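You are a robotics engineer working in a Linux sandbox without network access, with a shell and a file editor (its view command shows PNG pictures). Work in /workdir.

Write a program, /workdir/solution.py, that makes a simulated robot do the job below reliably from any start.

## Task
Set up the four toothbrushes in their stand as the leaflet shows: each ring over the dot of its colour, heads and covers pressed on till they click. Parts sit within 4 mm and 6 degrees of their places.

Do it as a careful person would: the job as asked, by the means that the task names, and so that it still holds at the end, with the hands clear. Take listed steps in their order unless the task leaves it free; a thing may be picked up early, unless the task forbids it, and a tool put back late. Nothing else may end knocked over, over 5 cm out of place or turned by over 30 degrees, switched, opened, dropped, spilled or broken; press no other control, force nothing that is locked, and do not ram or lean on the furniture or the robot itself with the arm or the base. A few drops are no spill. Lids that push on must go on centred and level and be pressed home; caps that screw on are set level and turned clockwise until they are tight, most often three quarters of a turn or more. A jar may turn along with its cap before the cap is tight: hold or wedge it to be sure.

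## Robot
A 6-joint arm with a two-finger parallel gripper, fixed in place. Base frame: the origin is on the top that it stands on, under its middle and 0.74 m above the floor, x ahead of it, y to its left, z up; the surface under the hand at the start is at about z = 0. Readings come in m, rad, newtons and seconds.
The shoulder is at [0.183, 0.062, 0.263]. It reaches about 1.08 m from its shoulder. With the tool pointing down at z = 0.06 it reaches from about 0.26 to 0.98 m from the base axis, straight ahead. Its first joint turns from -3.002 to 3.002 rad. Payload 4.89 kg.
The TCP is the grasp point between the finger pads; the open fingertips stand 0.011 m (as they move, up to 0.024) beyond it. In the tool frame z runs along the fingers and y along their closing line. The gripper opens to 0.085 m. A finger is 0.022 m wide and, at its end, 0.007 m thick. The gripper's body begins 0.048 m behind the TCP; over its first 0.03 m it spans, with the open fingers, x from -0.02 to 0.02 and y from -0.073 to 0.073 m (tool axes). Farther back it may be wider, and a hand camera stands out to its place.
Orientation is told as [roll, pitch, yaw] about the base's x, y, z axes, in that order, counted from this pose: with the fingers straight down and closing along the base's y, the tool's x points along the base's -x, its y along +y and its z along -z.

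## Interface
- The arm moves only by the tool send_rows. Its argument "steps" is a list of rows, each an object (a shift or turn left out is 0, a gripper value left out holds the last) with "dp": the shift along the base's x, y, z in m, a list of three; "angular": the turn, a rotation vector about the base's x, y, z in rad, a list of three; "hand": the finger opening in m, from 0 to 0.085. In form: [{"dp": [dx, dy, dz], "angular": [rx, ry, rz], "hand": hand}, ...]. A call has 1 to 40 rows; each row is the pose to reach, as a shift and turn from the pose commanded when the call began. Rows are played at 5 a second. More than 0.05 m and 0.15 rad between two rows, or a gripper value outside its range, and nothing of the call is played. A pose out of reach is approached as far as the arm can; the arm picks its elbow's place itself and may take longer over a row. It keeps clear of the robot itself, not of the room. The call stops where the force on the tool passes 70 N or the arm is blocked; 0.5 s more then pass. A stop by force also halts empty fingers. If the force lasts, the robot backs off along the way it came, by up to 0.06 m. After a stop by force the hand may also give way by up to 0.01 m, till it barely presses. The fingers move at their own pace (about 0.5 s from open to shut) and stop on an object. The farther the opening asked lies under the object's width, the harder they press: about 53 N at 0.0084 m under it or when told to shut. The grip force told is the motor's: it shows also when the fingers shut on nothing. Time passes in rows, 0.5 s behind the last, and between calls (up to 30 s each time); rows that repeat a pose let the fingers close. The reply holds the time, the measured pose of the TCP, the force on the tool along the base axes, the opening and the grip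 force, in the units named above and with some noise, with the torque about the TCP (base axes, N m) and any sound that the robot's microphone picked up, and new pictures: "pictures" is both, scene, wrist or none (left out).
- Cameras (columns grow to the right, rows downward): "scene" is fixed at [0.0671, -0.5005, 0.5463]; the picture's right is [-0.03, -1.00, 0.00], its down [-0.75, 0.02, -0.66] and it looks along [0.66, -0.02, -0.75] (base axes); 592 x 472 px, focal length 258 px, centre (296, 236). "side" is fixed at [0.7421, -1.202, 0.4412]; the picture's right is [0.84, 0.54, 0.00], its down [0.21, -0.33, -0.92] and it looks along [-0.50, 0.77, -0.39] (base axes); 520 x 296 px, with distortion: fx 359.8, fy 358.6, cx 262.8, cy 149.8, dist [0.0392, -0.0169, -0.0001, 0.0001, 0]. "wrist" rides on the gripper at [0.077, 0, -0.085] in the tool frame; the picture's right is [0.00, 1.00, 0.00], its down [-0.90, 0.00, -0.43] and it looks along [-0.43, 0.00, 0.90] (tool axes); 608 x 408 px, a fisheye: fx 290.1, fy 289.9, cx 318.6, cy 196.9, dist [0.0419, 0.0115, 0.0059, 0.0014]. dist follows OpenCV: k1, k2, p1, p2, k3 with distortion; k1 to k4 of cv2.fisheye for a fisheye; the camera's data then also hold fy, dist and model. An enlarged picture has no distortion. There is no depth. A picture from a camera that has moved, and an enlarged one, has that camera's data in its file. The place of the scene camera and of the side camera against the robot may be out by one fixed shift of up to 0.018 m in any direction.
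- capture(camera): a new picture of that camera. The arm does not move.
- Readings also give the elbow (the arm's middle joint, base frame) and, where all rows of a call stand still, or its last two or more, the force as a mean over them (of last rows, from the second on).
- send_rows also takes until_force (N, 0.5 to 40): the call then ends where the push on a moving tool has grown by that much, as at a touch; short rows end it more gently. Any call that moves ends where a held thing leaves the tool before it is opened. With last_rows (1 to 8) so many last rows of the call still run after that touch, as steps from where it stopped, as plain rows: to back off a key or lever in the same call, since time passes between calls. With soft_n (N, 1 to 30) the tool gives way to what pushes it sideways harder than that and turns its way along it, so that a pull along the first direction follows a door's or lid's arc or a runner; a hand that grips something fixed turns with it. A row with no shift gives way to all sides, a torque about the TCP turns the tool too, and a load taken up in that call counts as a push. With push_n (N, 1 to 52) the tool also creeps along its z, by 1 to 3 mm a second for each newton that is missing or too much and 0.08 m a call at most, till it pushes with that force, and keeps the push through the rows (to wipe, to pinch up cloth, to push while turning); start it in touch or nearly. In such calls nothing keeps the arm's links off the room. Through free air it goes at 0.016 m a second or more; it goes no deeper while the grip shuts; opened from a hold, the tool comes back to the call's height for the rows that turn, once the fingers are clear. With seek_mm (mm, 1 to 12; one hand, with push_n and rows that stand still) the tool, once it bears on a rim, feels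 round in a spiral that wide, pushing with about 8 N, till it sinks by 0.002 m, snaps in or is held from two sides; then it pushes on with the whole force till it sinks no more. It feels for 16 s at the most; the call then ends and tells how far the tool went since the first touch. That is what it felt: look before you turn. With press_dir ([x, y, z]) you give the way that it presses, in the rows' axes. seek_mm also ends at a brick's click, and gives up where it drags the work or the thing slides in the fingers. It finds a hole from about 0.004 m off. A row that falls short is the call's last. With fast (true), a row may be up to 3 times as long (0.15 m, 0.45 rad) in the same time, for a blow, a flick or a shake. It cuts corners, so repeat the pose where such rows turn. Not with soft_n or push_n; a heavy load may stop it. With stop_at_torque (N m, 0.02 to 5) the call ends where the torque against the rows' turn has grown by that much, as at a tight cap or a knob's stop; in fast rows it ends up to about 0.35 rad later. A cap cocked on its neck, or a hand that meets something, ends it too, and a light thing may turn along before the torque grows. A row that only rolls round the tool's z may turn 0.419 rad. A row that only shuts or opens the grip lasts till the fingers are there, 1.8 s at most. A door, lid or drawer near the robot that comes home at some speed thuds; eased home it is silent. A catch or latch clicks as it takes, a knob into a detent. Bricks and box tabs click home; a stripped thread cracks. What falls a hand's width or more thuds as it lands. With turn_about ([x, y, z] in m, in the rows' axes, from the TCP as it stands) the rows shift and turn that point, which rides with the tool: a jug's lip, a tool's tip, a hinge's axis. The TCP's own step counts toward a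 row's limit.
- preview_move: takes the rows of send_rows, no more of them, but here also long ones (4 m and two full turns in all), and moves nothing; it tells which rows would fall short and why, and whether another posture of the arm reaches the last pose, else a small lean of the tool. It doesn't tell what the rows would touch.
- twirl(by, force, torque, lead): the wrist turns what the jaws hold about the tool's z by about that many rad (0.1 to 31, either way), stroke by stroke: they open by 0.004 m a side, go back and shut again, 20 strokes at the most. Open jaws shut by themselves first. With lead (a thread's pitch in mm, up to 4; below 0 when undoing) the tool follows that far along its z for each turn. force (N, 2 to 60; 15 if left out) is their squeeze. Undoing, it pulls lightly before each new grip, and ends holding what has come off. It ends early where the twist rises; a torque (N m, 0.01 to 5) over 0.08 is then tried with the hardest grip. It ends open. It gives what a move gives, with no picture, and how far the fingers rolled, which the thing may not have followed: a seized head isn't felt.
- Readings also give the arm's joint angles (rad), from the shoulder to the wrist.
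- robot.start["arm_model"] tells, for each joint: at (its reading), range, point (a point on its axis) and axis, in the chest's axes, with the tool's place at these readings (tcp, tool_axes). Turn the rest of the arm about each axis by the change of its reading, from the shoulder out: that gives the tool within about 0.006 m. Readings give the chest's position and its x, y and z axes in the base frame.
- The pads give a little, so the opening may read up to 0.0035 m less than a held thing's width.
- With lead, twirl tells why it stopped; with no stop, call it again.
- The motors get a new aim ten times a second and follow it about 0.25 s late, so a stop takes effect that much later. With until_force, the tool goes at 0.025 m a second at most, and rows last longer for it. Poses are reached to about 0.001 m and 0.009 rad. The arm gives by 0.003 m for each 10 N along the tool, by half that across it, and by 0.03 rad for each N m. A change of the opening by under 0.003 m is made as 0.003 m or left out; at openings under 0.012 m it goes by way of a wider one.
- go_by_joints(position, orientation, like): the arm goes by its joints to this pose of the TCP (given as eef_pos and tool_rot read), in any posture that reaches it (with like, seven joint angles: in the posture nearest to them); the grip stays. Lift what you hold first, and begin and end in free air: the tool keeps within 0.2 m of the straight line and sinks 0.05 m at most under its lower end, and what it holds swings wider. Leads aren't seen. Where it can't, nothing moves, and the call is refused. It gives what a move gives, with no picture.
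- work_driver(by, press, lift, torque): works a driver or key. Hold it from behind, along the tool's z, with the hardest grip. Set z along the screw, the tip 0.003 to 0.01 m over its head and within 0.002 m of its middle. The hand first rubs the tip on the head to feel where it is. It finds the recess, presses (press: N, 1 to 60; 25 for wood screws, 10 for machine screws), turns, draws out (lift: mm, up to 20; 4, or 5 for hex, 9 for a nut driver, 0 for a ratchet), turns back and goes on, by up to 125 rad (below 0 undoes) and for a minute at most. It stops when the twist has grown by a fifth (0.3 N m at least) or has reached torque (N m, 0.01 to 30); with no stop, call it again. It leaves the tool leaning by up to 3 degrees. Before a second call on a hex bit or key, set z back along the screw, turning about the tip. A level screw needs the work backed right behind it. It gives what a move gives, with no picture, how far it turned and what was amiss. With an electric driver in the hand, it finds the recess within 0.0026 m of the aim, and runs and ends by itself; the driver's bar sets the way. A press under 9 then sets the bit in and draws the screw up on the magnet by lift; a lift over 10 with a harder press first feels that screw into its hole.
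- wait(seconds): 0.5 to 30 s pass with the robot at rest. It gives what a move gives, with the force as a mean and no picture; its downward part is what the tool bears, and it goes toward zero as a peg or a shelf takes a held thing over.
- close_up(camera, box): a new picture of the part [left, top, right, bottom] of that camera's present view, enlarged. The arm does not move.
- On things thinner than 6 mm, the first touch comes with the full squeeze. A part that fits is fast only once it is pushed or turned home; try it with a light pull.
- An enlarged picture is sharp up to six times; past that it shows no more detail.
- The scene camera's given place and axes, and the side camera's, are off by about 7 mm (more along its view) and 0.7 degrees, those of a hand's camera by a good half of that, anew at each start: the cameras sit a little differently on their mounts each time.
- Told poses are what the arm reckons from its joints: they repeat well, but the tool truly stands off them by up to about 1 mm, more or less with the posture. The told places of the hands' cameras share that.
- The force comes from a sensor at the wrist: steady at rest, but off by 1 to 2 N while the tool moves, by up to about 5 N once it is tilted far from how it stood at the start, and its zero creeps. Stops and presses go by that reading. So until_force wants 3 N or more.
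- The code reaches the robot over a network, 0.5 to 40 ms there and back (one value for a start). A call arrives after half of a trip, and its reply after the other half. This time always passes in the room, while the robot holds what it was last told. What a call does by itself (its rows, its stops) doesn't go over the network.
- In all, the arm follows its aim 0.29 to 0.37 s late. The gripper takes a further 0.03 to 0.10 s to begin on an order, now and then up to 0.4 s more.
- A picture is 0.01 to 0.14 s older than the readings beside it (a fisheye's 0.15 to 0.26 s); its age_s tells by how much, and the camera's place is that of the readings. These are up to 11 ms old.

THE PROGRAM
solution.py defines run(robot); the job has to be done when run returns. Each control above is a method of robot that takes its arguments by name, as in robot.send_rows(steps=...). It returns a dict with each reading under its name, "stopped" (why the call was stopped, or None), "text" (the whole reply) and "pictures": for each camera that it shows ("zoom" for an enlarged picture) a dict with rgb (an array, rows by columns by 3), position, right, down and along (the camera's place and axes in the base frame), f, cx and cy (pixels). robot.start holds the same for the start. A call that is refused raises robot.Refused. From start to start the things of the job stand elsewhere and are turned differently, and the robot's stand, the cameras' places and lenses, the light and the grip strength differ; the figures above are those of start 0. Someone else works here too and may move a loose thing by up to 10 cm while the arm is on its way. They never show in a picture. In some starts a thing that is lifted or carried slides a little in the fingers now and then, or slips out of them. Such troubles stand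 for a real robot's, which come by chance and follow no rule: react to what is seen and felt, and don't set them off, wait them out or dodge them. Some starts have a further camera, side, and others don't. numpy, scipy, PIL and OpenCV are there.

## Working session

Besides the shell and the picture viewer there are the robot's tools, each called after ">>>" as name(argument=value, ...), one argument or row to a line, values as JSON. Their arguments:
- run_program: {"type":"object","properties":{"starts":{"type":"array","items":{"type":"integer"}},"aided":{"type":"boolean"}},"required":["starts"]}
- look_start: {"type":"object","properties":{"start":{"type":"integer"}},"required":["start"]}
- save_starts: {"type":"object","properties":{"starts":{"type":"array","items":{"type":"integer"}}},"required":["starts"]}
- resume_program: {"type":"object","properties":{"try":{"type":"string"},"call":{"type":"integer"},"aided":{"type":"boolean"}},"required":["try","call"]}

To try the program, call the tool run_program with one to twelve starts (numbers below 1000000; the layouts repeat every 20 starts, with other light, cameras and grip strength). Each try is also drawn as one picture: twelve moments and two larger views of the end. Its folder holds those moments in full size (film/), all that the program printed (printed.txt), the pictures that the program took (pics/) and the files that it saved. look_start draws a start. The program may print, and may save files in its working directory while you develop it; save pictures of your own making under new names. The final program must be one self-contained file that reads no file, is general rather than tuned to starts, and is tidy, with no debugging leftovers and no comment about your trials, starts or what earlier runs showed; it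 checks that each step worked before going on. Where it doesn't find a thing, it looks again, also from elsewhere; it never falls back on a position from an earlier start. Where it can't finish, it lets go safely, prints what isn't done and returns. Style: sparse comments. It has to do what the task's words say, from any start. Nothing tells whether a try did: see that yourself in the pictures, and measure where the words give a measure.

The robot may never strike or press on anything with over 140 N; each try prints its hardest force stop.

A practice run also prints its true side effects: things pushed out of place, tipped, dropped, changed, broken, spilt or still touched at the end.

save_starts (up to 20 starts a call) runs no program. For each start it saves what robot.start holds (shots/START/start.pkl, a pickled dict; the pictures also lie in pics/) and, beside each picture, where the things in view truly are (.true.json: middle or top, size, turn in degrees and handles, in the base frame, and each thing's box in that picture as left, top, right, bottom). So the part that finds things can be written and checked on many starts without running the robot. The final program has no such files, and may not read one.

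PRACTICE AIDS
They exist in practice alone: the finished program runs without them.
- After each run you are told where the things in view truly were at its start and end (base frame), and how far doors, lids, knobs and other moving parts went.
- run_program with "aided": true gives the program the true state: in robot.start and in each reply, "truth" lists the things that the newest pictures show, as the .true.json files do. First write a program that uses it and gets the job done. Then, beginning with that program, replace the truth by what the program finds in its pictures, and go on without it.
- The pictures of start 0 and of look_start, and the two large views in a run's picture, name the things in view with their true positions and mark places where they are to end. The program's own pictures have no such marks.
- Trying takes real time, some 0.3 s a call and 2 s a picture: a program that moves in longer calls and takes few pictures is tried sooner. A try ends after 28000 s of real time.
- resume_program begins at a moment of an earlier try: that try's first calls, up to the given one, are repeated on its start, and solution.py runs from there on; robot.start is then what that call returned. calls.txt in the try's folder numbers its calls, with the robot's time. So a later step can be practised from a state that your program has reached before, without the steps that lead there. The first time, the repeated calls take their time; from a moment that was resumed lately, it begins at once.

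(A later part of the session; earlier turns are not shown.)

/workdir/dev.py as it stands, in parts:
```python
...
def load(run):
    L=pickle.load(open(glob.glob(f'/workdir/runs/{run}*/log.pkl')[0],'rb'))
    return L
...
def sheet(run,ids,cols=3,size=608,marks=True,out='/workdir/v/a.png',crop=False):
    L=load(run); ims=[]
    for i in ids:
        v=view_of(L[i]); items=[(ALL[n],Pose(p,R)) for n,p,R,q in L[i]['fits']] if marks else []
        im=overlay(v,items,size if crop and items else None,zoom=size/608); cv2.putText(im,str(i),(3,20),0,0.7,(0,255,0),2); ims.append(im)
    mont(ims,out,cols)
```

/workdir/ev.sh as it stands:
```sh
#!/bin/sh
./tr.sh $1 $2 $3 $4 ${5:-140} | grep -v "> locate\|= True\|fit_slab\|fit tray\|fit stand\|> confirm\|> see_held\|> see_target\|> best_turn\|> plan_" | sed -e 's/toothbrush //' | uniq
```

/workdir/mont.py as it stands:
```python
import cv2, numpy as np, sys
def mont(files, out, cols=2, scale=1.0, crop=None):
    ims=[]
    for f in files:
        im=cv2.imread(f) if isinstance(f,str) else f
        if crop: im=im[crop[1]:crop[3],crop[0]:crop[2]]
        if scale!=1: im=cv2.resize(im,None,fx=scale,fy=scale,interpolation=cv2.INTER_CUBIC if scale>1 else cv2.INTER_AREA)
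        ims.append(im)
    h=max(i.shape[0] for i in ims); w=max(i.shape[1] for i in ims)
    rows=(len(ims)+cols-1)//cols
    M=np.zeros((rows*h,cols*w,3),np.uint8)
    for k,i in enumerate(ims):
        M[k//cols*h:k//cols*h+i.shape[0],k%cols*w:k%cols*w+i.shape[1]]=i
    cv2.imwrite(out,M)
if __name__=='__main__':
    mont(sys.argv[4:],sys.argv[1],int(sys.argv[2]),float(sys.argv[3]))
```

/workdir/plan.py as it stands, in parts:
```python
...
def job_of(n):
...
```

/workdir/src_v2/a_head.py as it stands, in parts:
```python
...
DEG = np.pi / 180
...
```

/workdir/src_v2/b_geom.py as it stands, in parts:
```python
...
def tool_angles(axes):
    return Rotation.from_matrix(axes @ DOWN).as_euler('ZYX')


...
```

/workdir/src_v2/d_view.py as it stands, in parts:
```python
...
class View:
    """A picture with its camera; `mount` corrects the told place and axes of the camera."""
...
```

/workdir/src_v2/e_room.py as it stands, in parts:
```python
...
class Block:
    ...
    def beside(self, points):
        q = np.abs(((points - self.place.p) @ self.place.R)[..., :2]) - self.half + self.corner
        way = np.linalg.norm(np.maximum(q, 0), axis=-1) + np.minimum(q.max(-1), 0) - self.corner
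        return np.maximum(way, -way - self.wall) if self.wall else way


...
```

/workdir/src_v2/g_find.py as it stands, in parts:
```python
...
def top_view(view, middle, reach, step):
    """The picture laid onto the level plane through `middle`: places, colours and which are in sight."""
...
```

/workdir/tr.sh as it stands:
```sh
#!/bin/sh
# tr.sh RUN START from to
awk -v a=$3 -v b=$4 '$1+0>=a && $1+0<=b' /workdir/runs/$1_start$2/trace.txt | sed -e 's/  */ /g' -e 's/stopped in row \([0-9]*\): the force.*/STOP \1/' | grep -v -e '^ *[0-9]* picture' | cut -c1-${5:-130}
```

>>> run_program(
  starts=[0,2,4,7,11],
  aided=true,
)

```text
start 0: the program ran to its end; ended at 3488 s after 1163 calls; force stops 0; side effects: tb handle2 on the floor; picture: runs/029_start0/film.png
truly, at the start (base frame, m): toothbrush stand middle [0.351, -0.481, 0.018], turned -157.0 degrees; toothbrush handle middle [0.247, -0.88, 0.078], turned 90.0 degrees; blue marker ring middle [0.409, -0.815, 0.004], turned 111.0 degrees; toothbrush handle middle [0.247, -0.82, 0.078], turned 90.0 degrees; pink marker ring middle [0.323, -0.88, 0.008], turned 90.0 degrees; toothbrush handle middle [0.247, -0.76, 0.078], turned 90.0 degrees; green marker ring middle [0.323, -0.7, 0.008], turned 90.0 degrees; toothbrush handle middle [0.247, -0.7, 0.078], turned 90.0 degrees; orange marker ring middle [0.348, -0.815, 0.008], turned -17.0 degrees; sonic brush head middle [0.324, -0.3, 0.037], turned 90.0 degrees; travel cover middle [0.247, -0.3, 0.047], turned 90.0 degrees; sonic brush head middle [0.324, -0.24, 0.037], turned 90.0 degrees; travel cover middle [0.247, -0.24, 0.047], turned 90.0 degrees; sonic brush head middle [0.324, -0.18, 0.037], turned 90.0 degrees; travel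 cover middle [0.247, -0.18, 0.047], turned 90.0 degrees; sonic brush head middle [0.324, -0.12, 0.037], turned 90.0 degrees
truly, at the end (base frame, m): toothbrush stand middle [0.351, -0.48, 0.018], turned -158.0 degrees; toothbrush handle middle [0.267, -0.514, 0.082], turned -158.0 degrees; blue marker ring middle [0.433, -0.445, 0.13], turned -141.0 degrees; toothbrush handle middle [0.323, -0.491, 0.082], turned -158.0 degrees; pink marker ring middle [0.323, -0.88, 0.008], turned 90.0 degrees; toothbrush handle middle [0.754, -0.981, -0.726], turned -49.0 degrees; green marker ring middle [0.323, -0.49, 0.13], turned -153.0 degrees; toothbrush handle middle [0.434, -0.445, 0.082], turned -158.0 degrees; orange marker ring middle [0.268, -0.514, 0.13], turned 102.0 degrees; sonic brush head middle [0.433, -0.445, 0.168], turned -161.0 degrees; travel cover middle [0.434, -0.445, 0.163], turned 151.0 degrees; sonic brush head middle [0.323, -0.49, 0.168], turned -158.0 degrees; travel cover middle [0.323, -0.491, 0.163], turned -8.0 degrees; sonic brush head middle [0.267, -0.513, 0.168], turned -158.0 degrees; travel cover middle [0.267, -0.514, 0.163], turned -107.0 degrees; sonic brush head middle [0.324, -0.12, 0.037], turned 90.0 degrees
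The handle of the pink brush is not done: there is none left.
The ring of the pink brush is not done: a step before it is not done.
The head of the pink brush is not done: a step before it is not done.
The cover of the pink brush is not done: a step before it is not done.
real 4336 s, cpu 1452 s, pictures 368

start 2: the program ran to its end; ended at 887 s after 479 calls; force stops 0; side effects: none; picture: runs/029_start2/film.png
truly, at the start (base frame, m): toothbrush stand middle [0.328, -0.578, 0.018], turned -4.0 degrees; toothbrush handle middle [0.297, -0.88, 0.078], turned 90.0 degrees; blue marker ring middle [0.393, -0.742, 0.008], turned 119.0 degrees; toothbrush handle middle [0.297, -0.82, 0.078], turned 90.0 degrees; pink marker ring middle [0.373, -0.88, 0.008], turned 90.0 degrees; toothbrush handle middle [0.297, -0.76, 0.078], turned 90.0 degrees; green marker ring middle [0.373, -0.7, 0.008], turned 90.0 degrees; toothbrush handle middle [0.297, -0.7, 0.078], turned 90.0 degrees; orange marker ring middle [0.373, -0.82, 0.008], turned 90.0 degrees; sonic brush head middle [0.374, -0.3, 0.037], turned 90.0 degrees; travel cover middle [0.297, -0.3, 0.047], turned 90.0 degrees; sonic brush head middle [0.374, -0.24, 0.037], turned 90.0 degrees; travel cover middle [0.297, -0.24, 0.047], turned 90.0 degrees; sonic brush head middle [0.374, -0.18, 0.037], turned 90.0 degrees; travel cover middle [0.297, -0.18, 0.047], turned 90.0 degrees; sonic brush head middle [0.374, -0.12, 0.037], turned 90.0 degrees
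truly, at the end (base frame, m): toothbrush stand middle [0.328, -0.578, 0.018], turned -4.0 degrees; toothbrush handle middle [0.419, -0.584, 0.082], turned -5.0 degrees; blue marker ring middle [0.239, -0.572, 0.13], turned 4.0 degrees; toothbrush handle middle [0.358, -0.58, 0.082], turned -5.0 degrees; pink marker ring middle [0.299, -0.576, 0.13], turned 16.0 degrees; toothbrush handle middle [0.299, -0.576, 0.082], turned -5.0 degrees; green marker ring middle [0.358, -0.58, 0.13], turned 5.0 degrees; toothbrush handle middle [0.239, -0.572, 0.082], turned -3.0 degrees; orange marker ring middle [0.419, -0.584, 0.13], turned -37.0 degrees; sonic brush head middle [0.239, -0.572, 0.168], turned -3.0 degrees; travel cover middle [0.239, -0.572, 0.163], turned -83.0 degrees; sonic brush head middle [0.299, -0.577, 0.168], turned -3.0 degrees; travel cover middle [0.299, -0.576, 0.163], turned -4.0 degrees; sonic brush head middle [0.358, -0.581, 0.168], turned -4.0 degrees; travel cover middle [0.358, -0.58, 0.163], turned -97.0 degrees; sonic brush head middle [0.419, -0.585, 0.168], turned -4.0 degrees
real 1100 s, cpu 66 s, pictures 125

start 4: the program ran to its end; ended at 1415 s after 705 calls; force stops 0; side effects: none; picture: runs/029_start4/film.png
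truly, at the start (base frame, m): toothbrush stand middle [0.396, -0.557, 0.018], turned 133.0 degrees; toothbrush handle middle [0.297, -0.93, 0.078], turned 90.0 degrees; blue marker ring middle [0.387, -0.869, 0.008], turned 63.0 degrees; toothbrush handle middle [0.297, -0.87, 0.078], turned 90.0 degrees; pink marker ring middle [0.373, -0.93, 0.008], turned 90.0 degrees; toothbrush handle middle [0.297, -0.81, 0.078], turned 90.0 degrees; green marker ring middle [0.373, -0.75, 0.008], turned 90.0 degrees; toothbrush handle middle [0.297, -0.75, 0.078], turned 90.0 degrees; orange marker ring middle [0.432, -0.857, 0.004], turned 3.0 degrees; sonic brush head middle [0.374, -0.35, 0.037], turned 90.0 degrees; travel cover middle [0.297, -0.35, 0.047], turned 90.0 degrees; sonic brush head middle [0.374, -0.29, 0.037], turned 90.0 degrees; travel cover middle [0.297, -0.29, 0.047], turned 90.0 degrees; sonic brush head middle [0.374, -0.23, 0.037], turned 90.0 degrees; travel cover middle [0.297, -0.23, 0.047], turned 90.0 degrees; sonic brush head middle [0.374, -0.17, 0.037], turned 90.0 degrees
truly, at the end (base frame, m): toothbrush stand middle [0.396, -0.557, 0.018], turned 133.0 degrees; toothbrush handle middle [0.335, -0.492, 0.082], turned 133.0 degrees; blue marker ring middle [0.457, -0.622, 0.13], turned 137.0 degrees; toothbrush handle middle [0.376, -0.536, 0.082], turned 133.0 degrees; pink marker ring middle [0.513, -0.744, 0.004], turned 18.0 degrees; toothbrush handle middle [0.472, -0.514, 0.014], turned 70.0 degrees; green marker ring middle [0.376, -0.535, 0.13], turned 133.0 degrees; toothbrush handle middle [0.457, -0.622, 0.082], turned 133.0 degrees; orange marker ring middle [0.334, -0.492, 0.13], turned 50.0 degrees; sonic brush head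 middle [0.384, -0.335, 0.011], turned 179.0 degrees; travel cover middle [0.376, -0.536, 0.163], turned 48.0 degrees; sonic brush head middle [0.376, -0.535, 0.168], turned 133.0 degrees; travel cover middle [0.335, -0.492, 0.163], turned 43.0 degrees; sonic brush head middle [0.335, -0.491, 0.168], turned 133.0 degrees; travel cover middle [0.297, -0.23, 0.047], turned 90.0 degrees; sonic brush head middle [0.374, -0.17, 0.037], turned 90.0 degrees
The ring of the pink brush is not done: the brush is not where it was.
The head of the blue brush is not done: there is no way to take hold of it.
The head of the pink brush is not done: a step before it is not done.
The cover of the blue brush is not done: a step before it is not done.
The cover of the pink brush is not done: a step before it is not done.
real 1724 s, cpu 159 s, pictures 231

start 7: the program ran to its end; ended at 2388 s after 927 calls; force stops 0; side effects: none; picture: runs/029_start7/film.png
truly, at the start (base frame, m): toothbrush stand middle [0.356, -0.527, 0.018], turned 50.0 degrees; toothbrush handle middle [0.297, -0.93, 0.078], turned 90.0 degrees; blue marker ring middle [0.354, -0.869, 0.008], turned -48.0 degrees; toothbrush handle middle [0.297, -0.87, 0.078], turned 90.0 degrees; pink marker ring middle [0.373, -0.93, 0.008], turned 90.0 degrees; toothbrush handle middle [0.297, -0.81, 0.078], turned 90.0 degrees; green marker ring middle [0.373, -0.75, 0.008], turned 90.0 degrees; toothbrush handle middle [0.297, -0.75, 0.078], turned 90.0 degrees; orange marker ring middle [0.445, -0.79, 0.004], turned -145.0 degrees; sonic brush head middle [0.374, -0.35, 0.037], turned 90.0 degrees; travel cover middle [0.297, -0.35, 0.047], turned 90.0 degrees; sonic brush head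 middle [0.374, -0.29, 0.037], turned 90.0 degrees; travel cover middle [0.297, -0.29, 0.047], turned 90.0 degrees; sonic brush head middle [0.374, -0.23, 0.037], turned 90.0 degrees; travel cover middle [0.297, -0.23, 0.047], turned 90.0 degrees; sonic brush head middle [0.374, -0.17, 0.037], turned 90.0 degrees
truly, at the end (base frame, m): toothbrush stand middle [0.356, -0.527, 0.018], turned 50.0 degrees; toothbrush handle middle [0.414, -0.458, 0.082], turned 49.0 degrees; blue marker ring middle [0.354, -0.869, 0.008], turned -48.0 degrees; toothbrush handle middle [0.375, -0.503, 0.082], turned 50.0 degrees; pink marker ring middle [0.336, -0.55, 0.13], turned 109.0 degrees; toothbrush handle middle [0.336, -0.55, 0.082], turned 49.0 degrees; green marker ring middle [0.355, -0.608, 0.009], turned 77.0 degrees; toothbrush handle middle [0.12, -0.453, 0.013], turned -9.0 degrees; orange marker ring middle [0.414, -0.458, 0.13], turned 175.0 degrees; sonic brush head middle [0.336, -0.551, 0.168], turned 49.0 degrees; travel cover middle [0.336, -0.55, 0.163], turned 8.0 degrees; sonic brush head middle [0.414, -0.458, 0.168], turned 49.0 degrees; travel cover middle [0.414, -0.458, 0.163], turned -5.0 degrees; sonic brush head middle [0.373, -0.229, 0.037], turned 90.0 degrees; travel cover middle [0.297, -0.23, 0.047], turned 90.0 degrees; sonic brush head middle [0.373, -0.169, 0.037], turned 90.0 degrees
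The handle of the blue brush is not done: there is none left.
The ring of the blue brush is not done: a step before it is not done.
The ring of the green brush is not done: it is not where it was.
The head of the blue brush is not done: a step before it is not done.
The head of the green brush is not done: a step before it is not done.
The cover of the blue brush is not done: a step before it is not done.
The cover of the green brush is not done: a step before it is not done.
real 2955 s, cpu 933 s, pictures 261

start 11: the program ran to its end; ended at 2039 s after 1461 calls; force stops 0; side effects: tb handle0 on the floor; picture: runs/029_start11/film.png
truly, at the start (base frame, m): toothbrush stand middle [0.329, -0.568, 0.018], turned 7.0 degrees; toothbrush handle middle [0.281, -0.871, 0.078], turned 83.0 degrees; blue marker ring middle [0.393, -0.78, 0.008], turned -85.0 degrees; toothbrush handle middle [0.289, -0.811, 0.078], turned 83.0 degrees; pink marker ring middle [0.356, -0.88, 0.008], turned 83.0 degrees; toothbrush handle middle [0.297, -0.752, 0.078], turned 83.0 degrees; green marker ring middle [0.38, -0.702, 0.008], turned 83.0 degrees; toothbrush handle middle [0.304, -0.692, 0.078], turned 83.0 degrees; orange marker ring middle [0.387, -0.818, 0.008], turned -2.0 degrees; sonic brush head middle [0.374, -0.3, 0.037], turned 90.0 degrees; travel cover middle [0.297, -0.3, 0.047], turned 90.0 degrees; sonic brush head middle [0.374, -0.24, 0.037], turned 90.0 degrees; travel cover middle [0.297, -0.24, 0.047], turned 90.0 degrees; sonic brush head middle [0.374, -0.18, 0.037], turned 90.0 degrees; travel cover middle [0.297, -0.18, 0.047], turned 90.0 degrees; sonic brush head middle [0.374, -0.12, 0.037], turned 90.0 degrees
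truly, at the end (base frame, m): toothbrush stand middle [0.329, -0.568, 0.018], turned 7.0 degrees; toothbrush handle middle [0.769, -0.481, -0.726], turned -76.0 degrees; blue marker ring middle [0.393, -0.78, 0.008], turned -85.0 degrees; toothbrush handle middle [0.359, -0.564, 0.082], turned 6.0 degrees; pink marker ring middle [0.356, -0.88, 0.008], turned 83.0 degrees; toothbrush handle middle [0.299, -0.571, 0.082], turned 6.0 degrees; green marker ring middle [0.402, -0.723, 0.008], turned 105.0 degrees; toothbrush handle middle [0.24, -0.579, 0.082], turned 6.0 degrees; orange marker ring middle [0.387, -0.818, 0.008], turned -2.0 degrees; sonic brush head middle [0.374, -0.3, 0.037], turned 90.0 degrees; travel cover middle [0.297, -0.3, 0.047], turned 90.0 degrees; sonic brush head middle [0.374, -0.24, 0.037], turned 90.0 degrees; travel cover middle [0.297, -0.24, 0.047], turned 90.0 degrees; sonic brush head middle [0.374, -0.18, 0.037], turned 90.0 degrees; travel cover middle [0.297, -0.18, 0.047], turned 90.0 degrees; sonic brush head middle [0.374, -0.12, 0.037], turned 90.0 degrees
The handle of the orange brush is not done: there is none left.
The ring of the blue brush is not done: it was not found.
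The ring of the pink brush is not done: it was not found.
The ring of the green brush is not done: it was not found.
The ring of the orange brush is not done: a step before it is not done.
The head of the blue brush is not done: a step before it is not done.
The head of the pink brush is not done: a step before it is not done.
The head of the green brush is not done: a step before it is not done.
The head of the orange brush is not done: a step before it is not done.
The cover of the blue brush is not done: a step before it is not done.
The cover of the pink brush is not done: a step before it is not done.
The cover of the green brush is not done: a step before it is not done.
The cover of the orange brush is not done: a step before it is not done.
real 2594 s, cpu 615 s, pictures 359
```

```bash
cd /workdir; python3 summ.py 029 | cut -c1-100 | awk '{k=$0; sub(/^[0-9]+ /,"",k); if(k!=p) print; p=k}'
```

```text
== 029_start0
30 [handle 0] LET GO handle row 13 [ 421.7 -462.   175.2]
31 [handle 0] Dropped('test drop')
77 [handle 1] LET GO handle row 2 [ 283.8 -678.9  185.6]
78 [handle 1] Dropped('test drop')
349 [handle 1] Trouble('the arm could not get there')
382 [handle 1] Missing('it was not found')
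512 [handle 1] Trouble('the fingers did not close on it')
529 [handle 1] Trouble('it is not where it was')
635 [handle 1] Trouble('the arm could not get there')
720 [handle 1] Trouble('there is no way to take hold of it')
755 [handle 2] LET GO handle row 1 [ 245.8 -819.9  139.2]
756 [handle 2] Dropped('test drop')
844 [orangering 3] LET GO ring row 16 [ 269.5 -520.7  201.1]
845 [orangering 3] Dropped('test drop')
890 [head 0] LET GO head row 1 [ 337.7 -318.8  122.5]
891 [head 0] Dropped('test drop')
931 [head 0] slid 0.0050
1024 [cover 2] LET GO cover row 4 [ 281.1 -351.5  207. ]
1025 [cover 2] Dropped('test drop')
   handle 0: fit_on×2 carry×2 review×1 search_for×1
   handle 1: fit_on×6 review×6 search_for×3 stand_up×3
   handle 2: fit_on×2 review×1 search_for×1
   orangering 3: fit_on×2 carry×2 review×1 search_for×1
   head 0: fit_on×2 carry×2 review×1 search_for×1
   cover 2: fit_on×2 carry×2 review×1 search_for×1 stand_up×1 park×2
== 029_start2
194 [head 1] LET GO head row 1 [ 361.9 -291.9  124.5]
195 [head 1] Dropped('test drop')
247 [head 2] LET GO head row 7 [ 364.1 -431.3  175.2]
248 [head 2] Dropped('test drop')
365 [cover 2] LET GO cover row 3 [ 297.3 -178.9  128.4]
366 [cover 2] Dropped('test drop')
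417 [cover 3] LET GO cover row 17 [ 419.3 -586.   306.4]
418 [cover 3] Dropped('test drop')
   head 1: fit_on×2 carry×2 review×1 search_for×1
   head 2: fit_on×2 carry×2 review×1 search_for×1
   cover 2: fit_on×2 review×1 search_for×1
   cover 3: fit_on×2 review×1 search_for×1
== 029_start4
48 [handle 1] slid 0.0063
67 [handle 2] Dropped('it slipped out of the fingers')
108 [handle 3] LET GO handle row 1 [ 294.3 -929.   141.6]
109 [handle 3] Dropped('test drop')
165 [pinkring 1] LET GO ring row 16 [ 411.1 -583.3  203. ]
166 [pinkring 1] Dropped('test drop')
263 [pinkring 1] Missing('it was not found')
289 [pinkring 1] slid 0.0086
289 [pinkring 1] Trouble('the brush is not where it was')
304 [pinkring 1] slid 0.0068
318 [pinkring 1] Trouble('the brush is not where it was')
449 [head 0] LET GO head row 1 [ 394.2 -417.6  134.8]
450 [head 0] Dropped('test drop')
482 [head 0] Trouble('there is no way to take hold of it')
594 [head 3] slid 0.0032
617 [cover 2] LET GO cover row 3 [ 296.4 -349.6  128.6]
618 [cover 2] Dropped('test drop')
   handle 2: fit_on×2 review×1 search_for×1
   handle 3: fit_on×3 review×1 search_for×1
   pinkring 1: fit_on×6 carry×5 review×6 search_for×2 park×4
   head 0: fit_on×6 review×6 search_for×1 stand_up×5
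   cover 2: fit_on×2 review×1 search_for×1
== 029_start7
30 [handle 0] LET GO handle row 6 [ 297.9 -595.5  175.8]
31 [handle 0] Dropped('test drop')
210 [handle 0] Trouble('the arm could not get there')
253 [handle 0] Trouble('the arm could not look there')
438 [handle 0] Missing('it was not found')
541 [handle 0] Trouble('there is no way to take hold of it')
557 [handle 0] Trouble('it is not where it was')
595 [handle 0] Trouble('there is no way to take hold of it')
612 [handle 0] Trouble('it is not where it was')
649 [handle 2] LET GO handle row 47 [ 375.2 -500.   174.6]
703 [greenring 2] LET GO ring row 7 [ 374.1 -562.7  200.4]
704 [greenring 2] Dropped('test drop')
728 [greenring 2] Trouble('there is no way to take hold of it')
760 [greenring 2] Trouble('it is not where it was')
784 [greenring 2] Trouble('there is no way to take hold of it')
799 [greenring 2] Trouble('it is not where it was')
   handle 0: fit_on×6 review×6 search_for×3 stand_up×2
   greenring 2: fit_on×6 review×6 search_for×2 stand_up×3
== 029_start11
30 [handle 0] LET GO handle row 8 [ 244.9 -588.8  175.8]
31 [handle 0] Dropped('test drop')
63 [handle 0] Dropped('it slipped out of the fingers')
103 [handle 1] LET GO handle row 30 [ 299.1 -595.5  176.2]
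104 [handle 1] Dropped('test drop')
136 [handle 1] slid 0.0038
153 [handle 2] LET GO handle row 4 [ 310.4 -654.6  182.5]
154 [handle 2] Dropped('test drop')
222 [handle 3] LET GO handle row 14 [ 418.4 -557.9  256.5]
223 [handle 3] Dropped('test drop')
268 [handle 3] Trouble('there is no way to take hold of it')
319 [handle 3] Trouble('it is not where it was')
381 [handle 3] Trouble('the arm could not look there')
441 [handle 3] Trouble('the arm could not get there')
637 [handle 3] Missing('it was not found')
662 [bluering 0] Trouble('the arm could not get there')
772 [bluering 0] Missing('it was not found')
797 [bluering 0] Trouble('the arm could not get there')
907 [bluering 0] Missing('it was not found')
932 [pinkring 1] Trouble('the arm could not get there')
1021 [pinkring 1] Missing('it was not found')
1046 [pinkring 1] Trouble('the arm could not get there')
1135 [pinkring 1] Missing('it was not found')
1160 [greenring 2] Trouble('the arm could not get there')
1281 [greenring 2] Missing('it was not found')
1306 [greenring 2] Trouble('the arm could not get there')
1427 [greenring 2] Missing('it was not found')
1451 [handle 2] Trouble('the arm could not get there')
   handle 1: fit_on×2 carry×2 review×1 search_for×1
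   handle 2: fit_on×2 carry×2 review×1 search_for×1 stand_up×1 park×1
   handle 3: fit_on×6 review×6 search_for×2 stand_up×3
   bluering 0: fit_on×2 search_for×2 review×2
   pinkring 1: fit_on×2 search_for×2 review×2
   greenring 2: fit_on×2 search_for×2 review×2
```

```bash
cd /workdir; ./tr.sh 029 11 376 382 150 | grep -v " fit \|= \[" | head -14; echo; ./tr.sh 029 11 432 446 150 | grep -v " fit \|= \[" | head -24; echo;  ./tr.sh 029 11 640 664 150 | grep  "rows" | head -14; python3 - <<'E'
from dev import *
L=load('029_start11')
for l in L:
    if 370<l['n']<480 or 630<l['n']<680: print(l['n'],l['tool'][0]*1000,tool_angles(l['tool'][1])/DEG,end='; ')
E
```

```text
381 ! Trouble('the arm could not look there')
381 = False
381 > examine handle
381 > locate handle 0.5000

439 . 32 rows [ 47. -393.4 318.9] F [ 0.2 0.3 -0.3] w 85.1 
440 . 26 rows [ 46.9 -393.3 319.1] F [ 0.4 0.2 -0.4] w 85.1 
441 . 26 rows [ 46.9 -393.3 319.1] F [ 0.3 0.1 -0.4] w 85.1 
441 ! Trouble('the arm could not get there')
441 = False
441 > examine handle
441 > locate_lying handle

640 . 40 rows [-302.3 203.9 144. ] F [ 1.6 0.1 -1.9] w 85.1 
641 . 40 rows [-302.3 203.9 144. ] F [ 1.8 0.3 -2.1] w 85.1 
643 . 40 rows [-302.3 203.9 144. ] F [ 1.8 0.2 -2.3] w 85.1 
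644 . 40 rows [-302.3 203.9 144. ] F [ 1.6 0.4 -2.2] w 85.1 
645 . 40 rows [-302.3 203.9 144. ] F [ 1.8 0.1 -2. ] w 85.1 
647 . 40 rows [-302.3 203.9 144. ] F [ 1.6 0. -1.9] w 85.1 
648 . 40 rows [-302.3 203.9 144. ] F [ 1.8 0. -2.1] w 85.1 
649 . 40 rows [-302.3 203.9 144. ] F [ 1.6 0. -2.1] w 85.1 
651 . 40 rows [-302.3 203.9 144. ] F [ 1.5 0.2 -2.1] w 85.1 
652 . 40 rows [-302.3 203.9 144. ] F [ 1.7 0. -2. ] w 85.1 
653 . 40 rows [-302.3 203.9 144. ] F [ 1.5 0.3 -2.2] w 85.1 
655 . 40 rows [-302.3 203.9 144. ] F [ 1.5 0.2 -2.2] w 85.1 
656 . 40 rows [-302.3 203.9 144. ] F [ 1.4 0. -1.9] w 85.1 
657 . 40 rows [-302.3 203.9 144. ] F [ 1.7 0.1 -2.2] w 85.1 
453 [ 363.9 -496.8  218.7] [ 0.   15.07 -0.17]; 455 [ 362.5 -636.9  218.5] [ 0.   15.07 -0.17]; 457 [ 363.7 -237.   218.2] [ 0.11 14.9   0.17]; 460 [363.4 -96.5 218.8] [ 0.17 14.9   0.29]; 462 [ 563.8 -297.7  218. ] [-0.   15.3  -0.29]; 464 [ 563.7 -436.2  218.6] [ 0.   15.01  0.  ]; 467 [ 662.4 -377.   158.6] [146.68 -10.37   0.23]; 470 [ 631.1 -377.5  157.3] [32.72 -9.91 -0.29]; 473 [ 563.9 -497.1  218.4] [ 0.11 15.07  0.29]; 475 [ 563.2 -636.1  218.2] [-0.11 14.78 -0.11]; 478 [ 662.5 -578.3  157.8] [146.62  -9.85   0.11]; 633 [-302.3  203.9  144. ] [141.52 -32.77  -0.11]; 637 [-302.3  203.9  144. ] [141.52 -32.77  -0.11]; 642 [-302.3  203.9  144. ] [141.52 -32.77  -0.11]; 646 [-302.3  203.9  144. ] [141.52 -32.77  -0.11]; 650 [-302.3  203.9  144. ] [141.52 -32.77  -0.11]; 654 [-302.3  203.9  144. ] [141.52 -32.77  -0.11]; 658 [-302.3  203.9  144. ] [141.52 -32.77  -0.11]; 667 [-302.3  203.9  144. ] [141.52 -32.77  -0.11]; 671 [-302.3  203.9  144. ] [141.52 -32.77  -0.11]; 675 [-302.3  203.9  144. ] [141.52 -32.77  -0.11]; 679 [-302.3  203.9  144. ] [141.52 -32.77  -0.11]; 
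```

```bash
cd /workdir; grep "NEW\|> install" runs/029_start4/trace.txt | sed -e 's/  */ /g' -e 's/toothbrush //' | head -32 | cut -c1-70; ./ev.sh 029 4 164 182 110 | grep -v "fit ring\|= \[" | head -40
```

```text
 23 > install handle 0
 40 > install handle 1
 61 > install handle 2
103 > install handle 3
142 > install bluering 0
159 > install pinkring 1
166 NEW pink marker ring [ 415. -580. 135.] 156.0 27
291 NEW handle [ 422. -557. 194.] -91.0 14
293 NEW handle [ 355. -829. 169.] -61.0 15
295 NEW handle [ 472. -514. 14.] 70.0 90
307 NEW pink marker ring [ 515. -745. 4.] 18.0 0
396 > install greenring 2
414 > install orangering 3
432 > install handle 0
432 > install handle 1
432 > install handle 2
432 > install handle 3
443 > install head 0
450 NEW sonic brush head [ 384. -335. 11.] 179.0 90
561 > install head 2
586 > install head 3
612 > install cover 2
659 > install cover 3
703 > install cover 2
703 > install cover 3
164 . 3 rows [ 367.1 -927.1 32.7] F [ 0.7 -1. 1. ] w 18.4 
164 > put pinkring 1
165 . 4 rows [ 366.9 -927.2 72.3] F [-0.4 -0.9 0.5] w 18.4 
165 > carry pinkring 1
165 = 0.5236
165 LET GO ring row 16 [ 411.1 -583.3 203. ]
166 NEW pink marker ring [ 415. -580. 135.] 156.0 27
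166 . 19 rows [ 411.5 -582.8 191.2] F [-0.4 -1.3 0.5] w 24.0 
166 ! Dropped('test drop')
166 > let_go test drop
167 . 3 rows [ 411.5 -582.8 191.1] F [-0.6 -1.5 0.9] w 28.1 
168 . 2 rows [ 411.4 -583. 241.1] F [-0.6 -1.6 -0.6] w 28.1 
168 > review
169 . 22 rows [ 437.6 -557.1 254.2] F [ 0.4 -0.6 -0.6] w 85.2 
171 . 11 rows [ 369.9 -819.5 230.1] F [ 0.3 -0.6 -0.3] w 85.2 
173 . 17 rows [ 375.1 -261.6 230.2] F [ 0.4 -1.4 -0.8] w 85.2 
174 > find_rings
175 . 16 rows [ 436.1 -770.6 219.3] F [ 0.1 0.1 -0.2] w 85.2 
177 . 21 rows [ 393.6 -869.3 217.9] F [ 0.3 -0.2 -0.3] w 85.2 
178 > candidates greenring ['', ''] [ 393.8 -840.9 -0. ]
178 > candidates orangering ['', ''] [ 393.8 -840.9 -0. ]
178 > fit_on pinkring 1
178 > search_for pinkring 1
179 . 1 rows [ 393.8 -869.3 228.6] F [ 0.6 -0.8 -0.8] w 85.2 
179 > examine pinkring 1
180 . 19 rows [ 407.6 -583.8 257.1] F [-0.1 -1.7 -0.3] w 85.2 
182 . 16 rows [ 412.9 -570.4 251.9] F [ 0.6 -0.5 0. ] w 85.2 
```

```bash
cd /workdir; ./tr.sh 029 4 180 183 120 | grep "fit\|= "; ./tr.sh 029 4 276 290 120 | grep -v "rows\|> locate\|> confirm" | head -30; python3 - <<'E'
from dev import *
L=load('029_start4'); ids=[i for i,l in enumerate(L) if 180<=l['n']<=183 or 278<=l['n']<=285]; print(ids); sheet('029_start4',ids[:4],cols=4,size=330)
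E
```

```text
181 fit ring [ 416.1 -579.3 121.2] yaw 43.1 tilt 0.0 share 0.41 | err [ 1.1 0.7 -9.6] yaw -22.9 (tilt 27)
181 = True
183 fit ring [ 415.8 -579.5 116.2] yaw 43.1 tilt 0.0 share 0.00 | err [ 0.8 0.5 -14.6] yaw -22.9 (tilt 27)
183 = False
183 = False
277 fit ring [ 416. -579.1 121.5] yaw 43.1 tilt 0.0 share 0.39 | err [ 1. 0.9 -9.4] yaw -22.9 (tilt 27)
277 = True
279 fit ring [ 415.8 -578.8 118. ] yaw 43.1 tilt 0.0 share 0.43 | err [ 0.8 1.2 -12.8] yaw -22.9 (tilt 27)
279 = True
279 = True
279 > pick pinkring
279 > plan_grip pinkring
279 = grip [ 0. 0. 25.6] [180. 0. 0.]
281 fit ring [ 414.4 -580.2 114. ] yaw 43.1 tilt 0.0 share 0.00 | err [ -0.6 -0.2 -16.8] yaw -22.9 (tilt 27)
281 = False
283 fit ring [ 415.9 -578.9 117.6] yaw 43.1 tilt 0.0 share 0.42 | err [ 0.9 1.1 -13.3] yaw -22.9 (tilt 27)
283 = True
283 > grasp pinkring
286 > put pinkring 1
287 > carry pinkring 1
287 > best_turn pinkring
287 = 0.0000
289 > see_held 
289 fit ring [ 416.1 -578.2 163.3] yaw 43.1 tilt 0.3 share 0.36 | err [ 0.1 0.8 -8.5] yaw -25.9 (tilt 0)
289 fit ring [ 415.8 -579. 170.9] yaw 43.1 tilt 0.6 share 0.79 | err [-0.2 -0. -1. ] yaw -25.9 (tilt 0)
289 = 0.0086
289 > see_target pinkring 1 
289 fit handle [ 418.5 -576.4 7.7] yaw 41.7 tilt 0.0 share 0.21 | err [ 2.5 2.6 -45.8] yaw -0.3 (tilt 0)
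289 ! Trouble('the brush is not where it was')
289 ! Trouble('the brush is not where it was')
289 ! Trouble('the brush is not where it was')
289 ! Trouble('the brush is not where it was')
289 > let_go the brush is not where it was
290 > review
[55, 56, 101, 102, 103]
```

View /workdir/v/a.png

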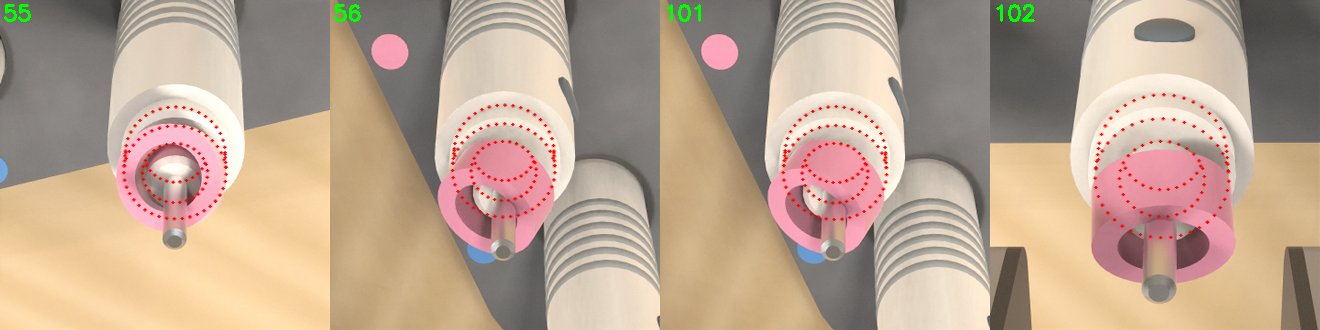

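```bash
cd /workdir; cat > sh.py <<'E'
import re,glob,sys,numpy as np,collections
S=collections.defaultdict(list)
for d in sorted(glob.glob('/workdir/runs/0%s_start*'%sys.argv[1])):
    ctx=None;fits=[]
    for l in list(open(d+'/trace.txt'))+['    > end']:
        t=l[4:].strip(); 
        if t.startswith(('> ','= ','! ')):
            if ctx and fits:
                f=fits[-1] if ctx=='locate_lying' else max(fits)
                if ctx=='locate' and f[3]>0.1 and f[2]!='handle': ctx='on brush'
                S[ctx,f[2],f[1]<4].append((f[0],d[-11:],l[:4].strip()))
            ctx=t.split()[1] if t.startswith(('> locate','> see_held','> see_target')) else None; fits=[]
        m=re.match(r'fit (\w+) \[(.*?)\].*share ([\d.]+) \| err \[(.*?)\]',t)
        if m and ctx:
            e=np.array(m[4].split(),float); 
            if m[1]=='cover' and 55<np.linalg.norm(e)<65 and ctx!='locate_lying': continue
            fits.append((float(m[3]),np.linalg.norm(e),m[1],float(m[2].split()[2])/1000))
for k in sorted(S):
    v=sorted(S[k]); a=np.array([x[0] for x in v])
    print(k,len(a),'min..' if k[2] else 'max..',(a[:5] if k[2] else a[::-1][:7]),'med',np.median(a), v[0][1:] if k[2] else v[-1][1:])
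E
python3 sh.py '2[23679]'
```

```text
('locate', 'cover', np.False_) 37 max.. [0.79 0.78 0.78 0.77 0.74 0.74 0.73] med 0.63 ('/022_start6', '320')
('locate', 'cover', np.True_) 105 min.. [0.36 0.42 0.42 0.42 0.42] med 0.63 ('023_start15', '555')
('locate', 'handle', np.False_) 51 max.. [0.23 0.22 0.22 0.21 0.2  0.18 0.18] med 0.12 ('023_start15', '65')
('locate', 'handle', np.True_) 882 min.. [0.41 0.41 0.42 0.45 0.45] med 0.69 ('026_start26', '453')
('locate', 'head', np.False_) 15 max.. [0.36 0.24 0.24 0.22 0.22 0.2  0.18] med 0.17 ('023_start16', '365')
('locate', 'head', np.True_) 144 min.. [0.54 0.54 0.55 0.64 0.66] med 0.77 ('/029_start2', '266')
('locate', 'ring', np.False_) 23 max.. [0.74 0.73 0.72 0.72 0.72 0.71 0.49] med 0.13 ('023_start15', '314')
('locate', 'ring', np.True_) 147 min.. [0.72 0.74 0.74 0.76 0.77] med 0.89 ('/029_start0', '870')
('locate_lying', 'cover', np.False_) 3 max.. [0.52 0.47 0.11] med 0.47 ('022_start11', '449')
('locate_lying', 'cover', np.True_) 8 min.. [0.4  0.42 0.44 0.46 0.46] med 0.46 ('/029_start0', '1071')
('locate_lying', 'handle', np.False_) 109 max.. [0.38 0.38 0.38 0.38 0.37 0.35 0.35] med 0.25 ('029_start11', '302')
('locate_lying', 'handle', np.True_) 12 min.. [0.63 0.63 0.65 0.65 0.65] med 0.665 ('023_start15', '69')
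('locate_lying', 'head', np.False_) 1 max.. [0.16] med 0.16 ('023_start16', '373')
('locate_lying', 'head', np.True_) 12 min.. [0.46 0.47 0.48 0.5  0.5 ] med 0.525 ('/029_start4', '550')
('locate_lying', 'ring', np.False_) 1 max.. [0.16] med 0.16 ('/029_start4', '220')
('locate_lying', 'ring', np.True_) 5 min.. [0.22 0.23 0.42 0.5  0.63] med 0.42 ('/029_start7', '760')
('on brush', 'cover', np.False_) 3 max.. [0.48 0.45 0.41] med 0.45 ('023_start15', '502')
('on brush', 'cover', np.True_) 254 min.. [0.39 0.41 0.42 0.43 0.44] med 0.57 ('023_start19', '517')
('on brush', 'head', np.False_) 3 max.. [0.78 0.77 0.76] med 0.77 ('023_start15', '479')
('on brush', 'head', np.True_) 123 min.. [0.57 0.62 0.65 0.71 0.71] med 0.78 ('026_start27', '184')
('on brush', 'ring', np.False_) 8 max.. [0.43 0.42 0.41 0.39 0.33 0.   0.  ] med 0.36 ('/029_start4', '279')
('on brush', 'ring', np.True_) 116 min.. [0.79 0.8  0.82 0.82 0.83] med 0.94 ('/029_start0', '884')
('see_held', 'cover', np.False_) 28 max.. [0.59 0.57 0.55 0.55 0.52 0.5  0.48] med 0.455 ('026_start22', '408')
('see_held', 'cover', np.True_) 89 min.. [0.34 0.35 0.36 0.36 0.37] med 0.45 ('022_start10', '328')
('see_held', 'handle', np.False_) 2 max.. [0.53 0.5 ] med 0.515 ('023_start15', '79')
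('see_held', 'handle', np.True_) 272 min.. [0.46 0.5  0.53 0.54 0.55] med 0.67 ('026_start26', '84')
('see_held', 'head', np.False_) 7 max.. [0.71 0.69 0.69 0.68 0.65 0.65 0.55] med 0.68 ('023_start15', '469')
('see_held', 'head', np.True_) 226 min.. [0.47 0.48 0.51 0.51 0.54] med 0.65 ('/029_start0', '924')
('see_held', 'ring', np.True_) 124 min.. [0.56 0.62 0.64 0.65 0.67] med 0.75 ('023_start15', '264')
('see_target', 'handle', np.False_) 4 max.. [0.21 0.08 0.08 0.06] med 0.08 ('/029_start4', '289')
('see_target', 'handle', np.True_) 234 min.. [0.53 0.56 0.58 0.58 0.59] med 0.71 ('022_start12', '160')
('see_target', 'head', np.False_) 3 max.. [0.69 0.66 0.61] med 0.66 ('023_start15', '584')
('see_target', 'head', np.True_) 109 min.. [0.54 0.59 0.59 0.6  0.6 ] med 0.65 ('022_start11', '280')
('see_target', 'stand', np.True_) 135 min.. [0.82 0.82 0.91 0.92 0.92] med 0.97 ('026_start27', '81')
```

```bash
cd /workdir; cat > tv.py <<'E'
from plan import *
ims=[]
for n in (0,1,4,7,11,13,15,18):
    j=job_of(n); v=View(j.robot.start['pictures']['scene']); mid=np.array([0.25,-0.5,0])
    pl,rgb,seen=top_view(v,mid,0.72,0.004); im=(rgb*seen[...,None]).astype(np.uint8)[...,::-1].copy()
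    for b,c in [(j.fixtures[0],(0,0,255)),(j.fixtures[1],(255,0,0))]:
        im[np.abs(b.beside(pl))<0.002]=c
    for x in (0,0.6): im[np.abs(pl[...,0]-x)<0.002]=(0,255,0)
    for y in (0,-1): im[np.abs(pl[...,1]-y)<0.002]=(0,255,0)
    im=np.ascontiguousarray(im.transpose(1,0,2)[50:310]); cv2.putText(im,str(n),(3,20),0,0.7,(0,255,0),2); ims.append(im)
mont(ims,'v/a.png',4)
E
python3 tv.py
```

```text
(no output)
```

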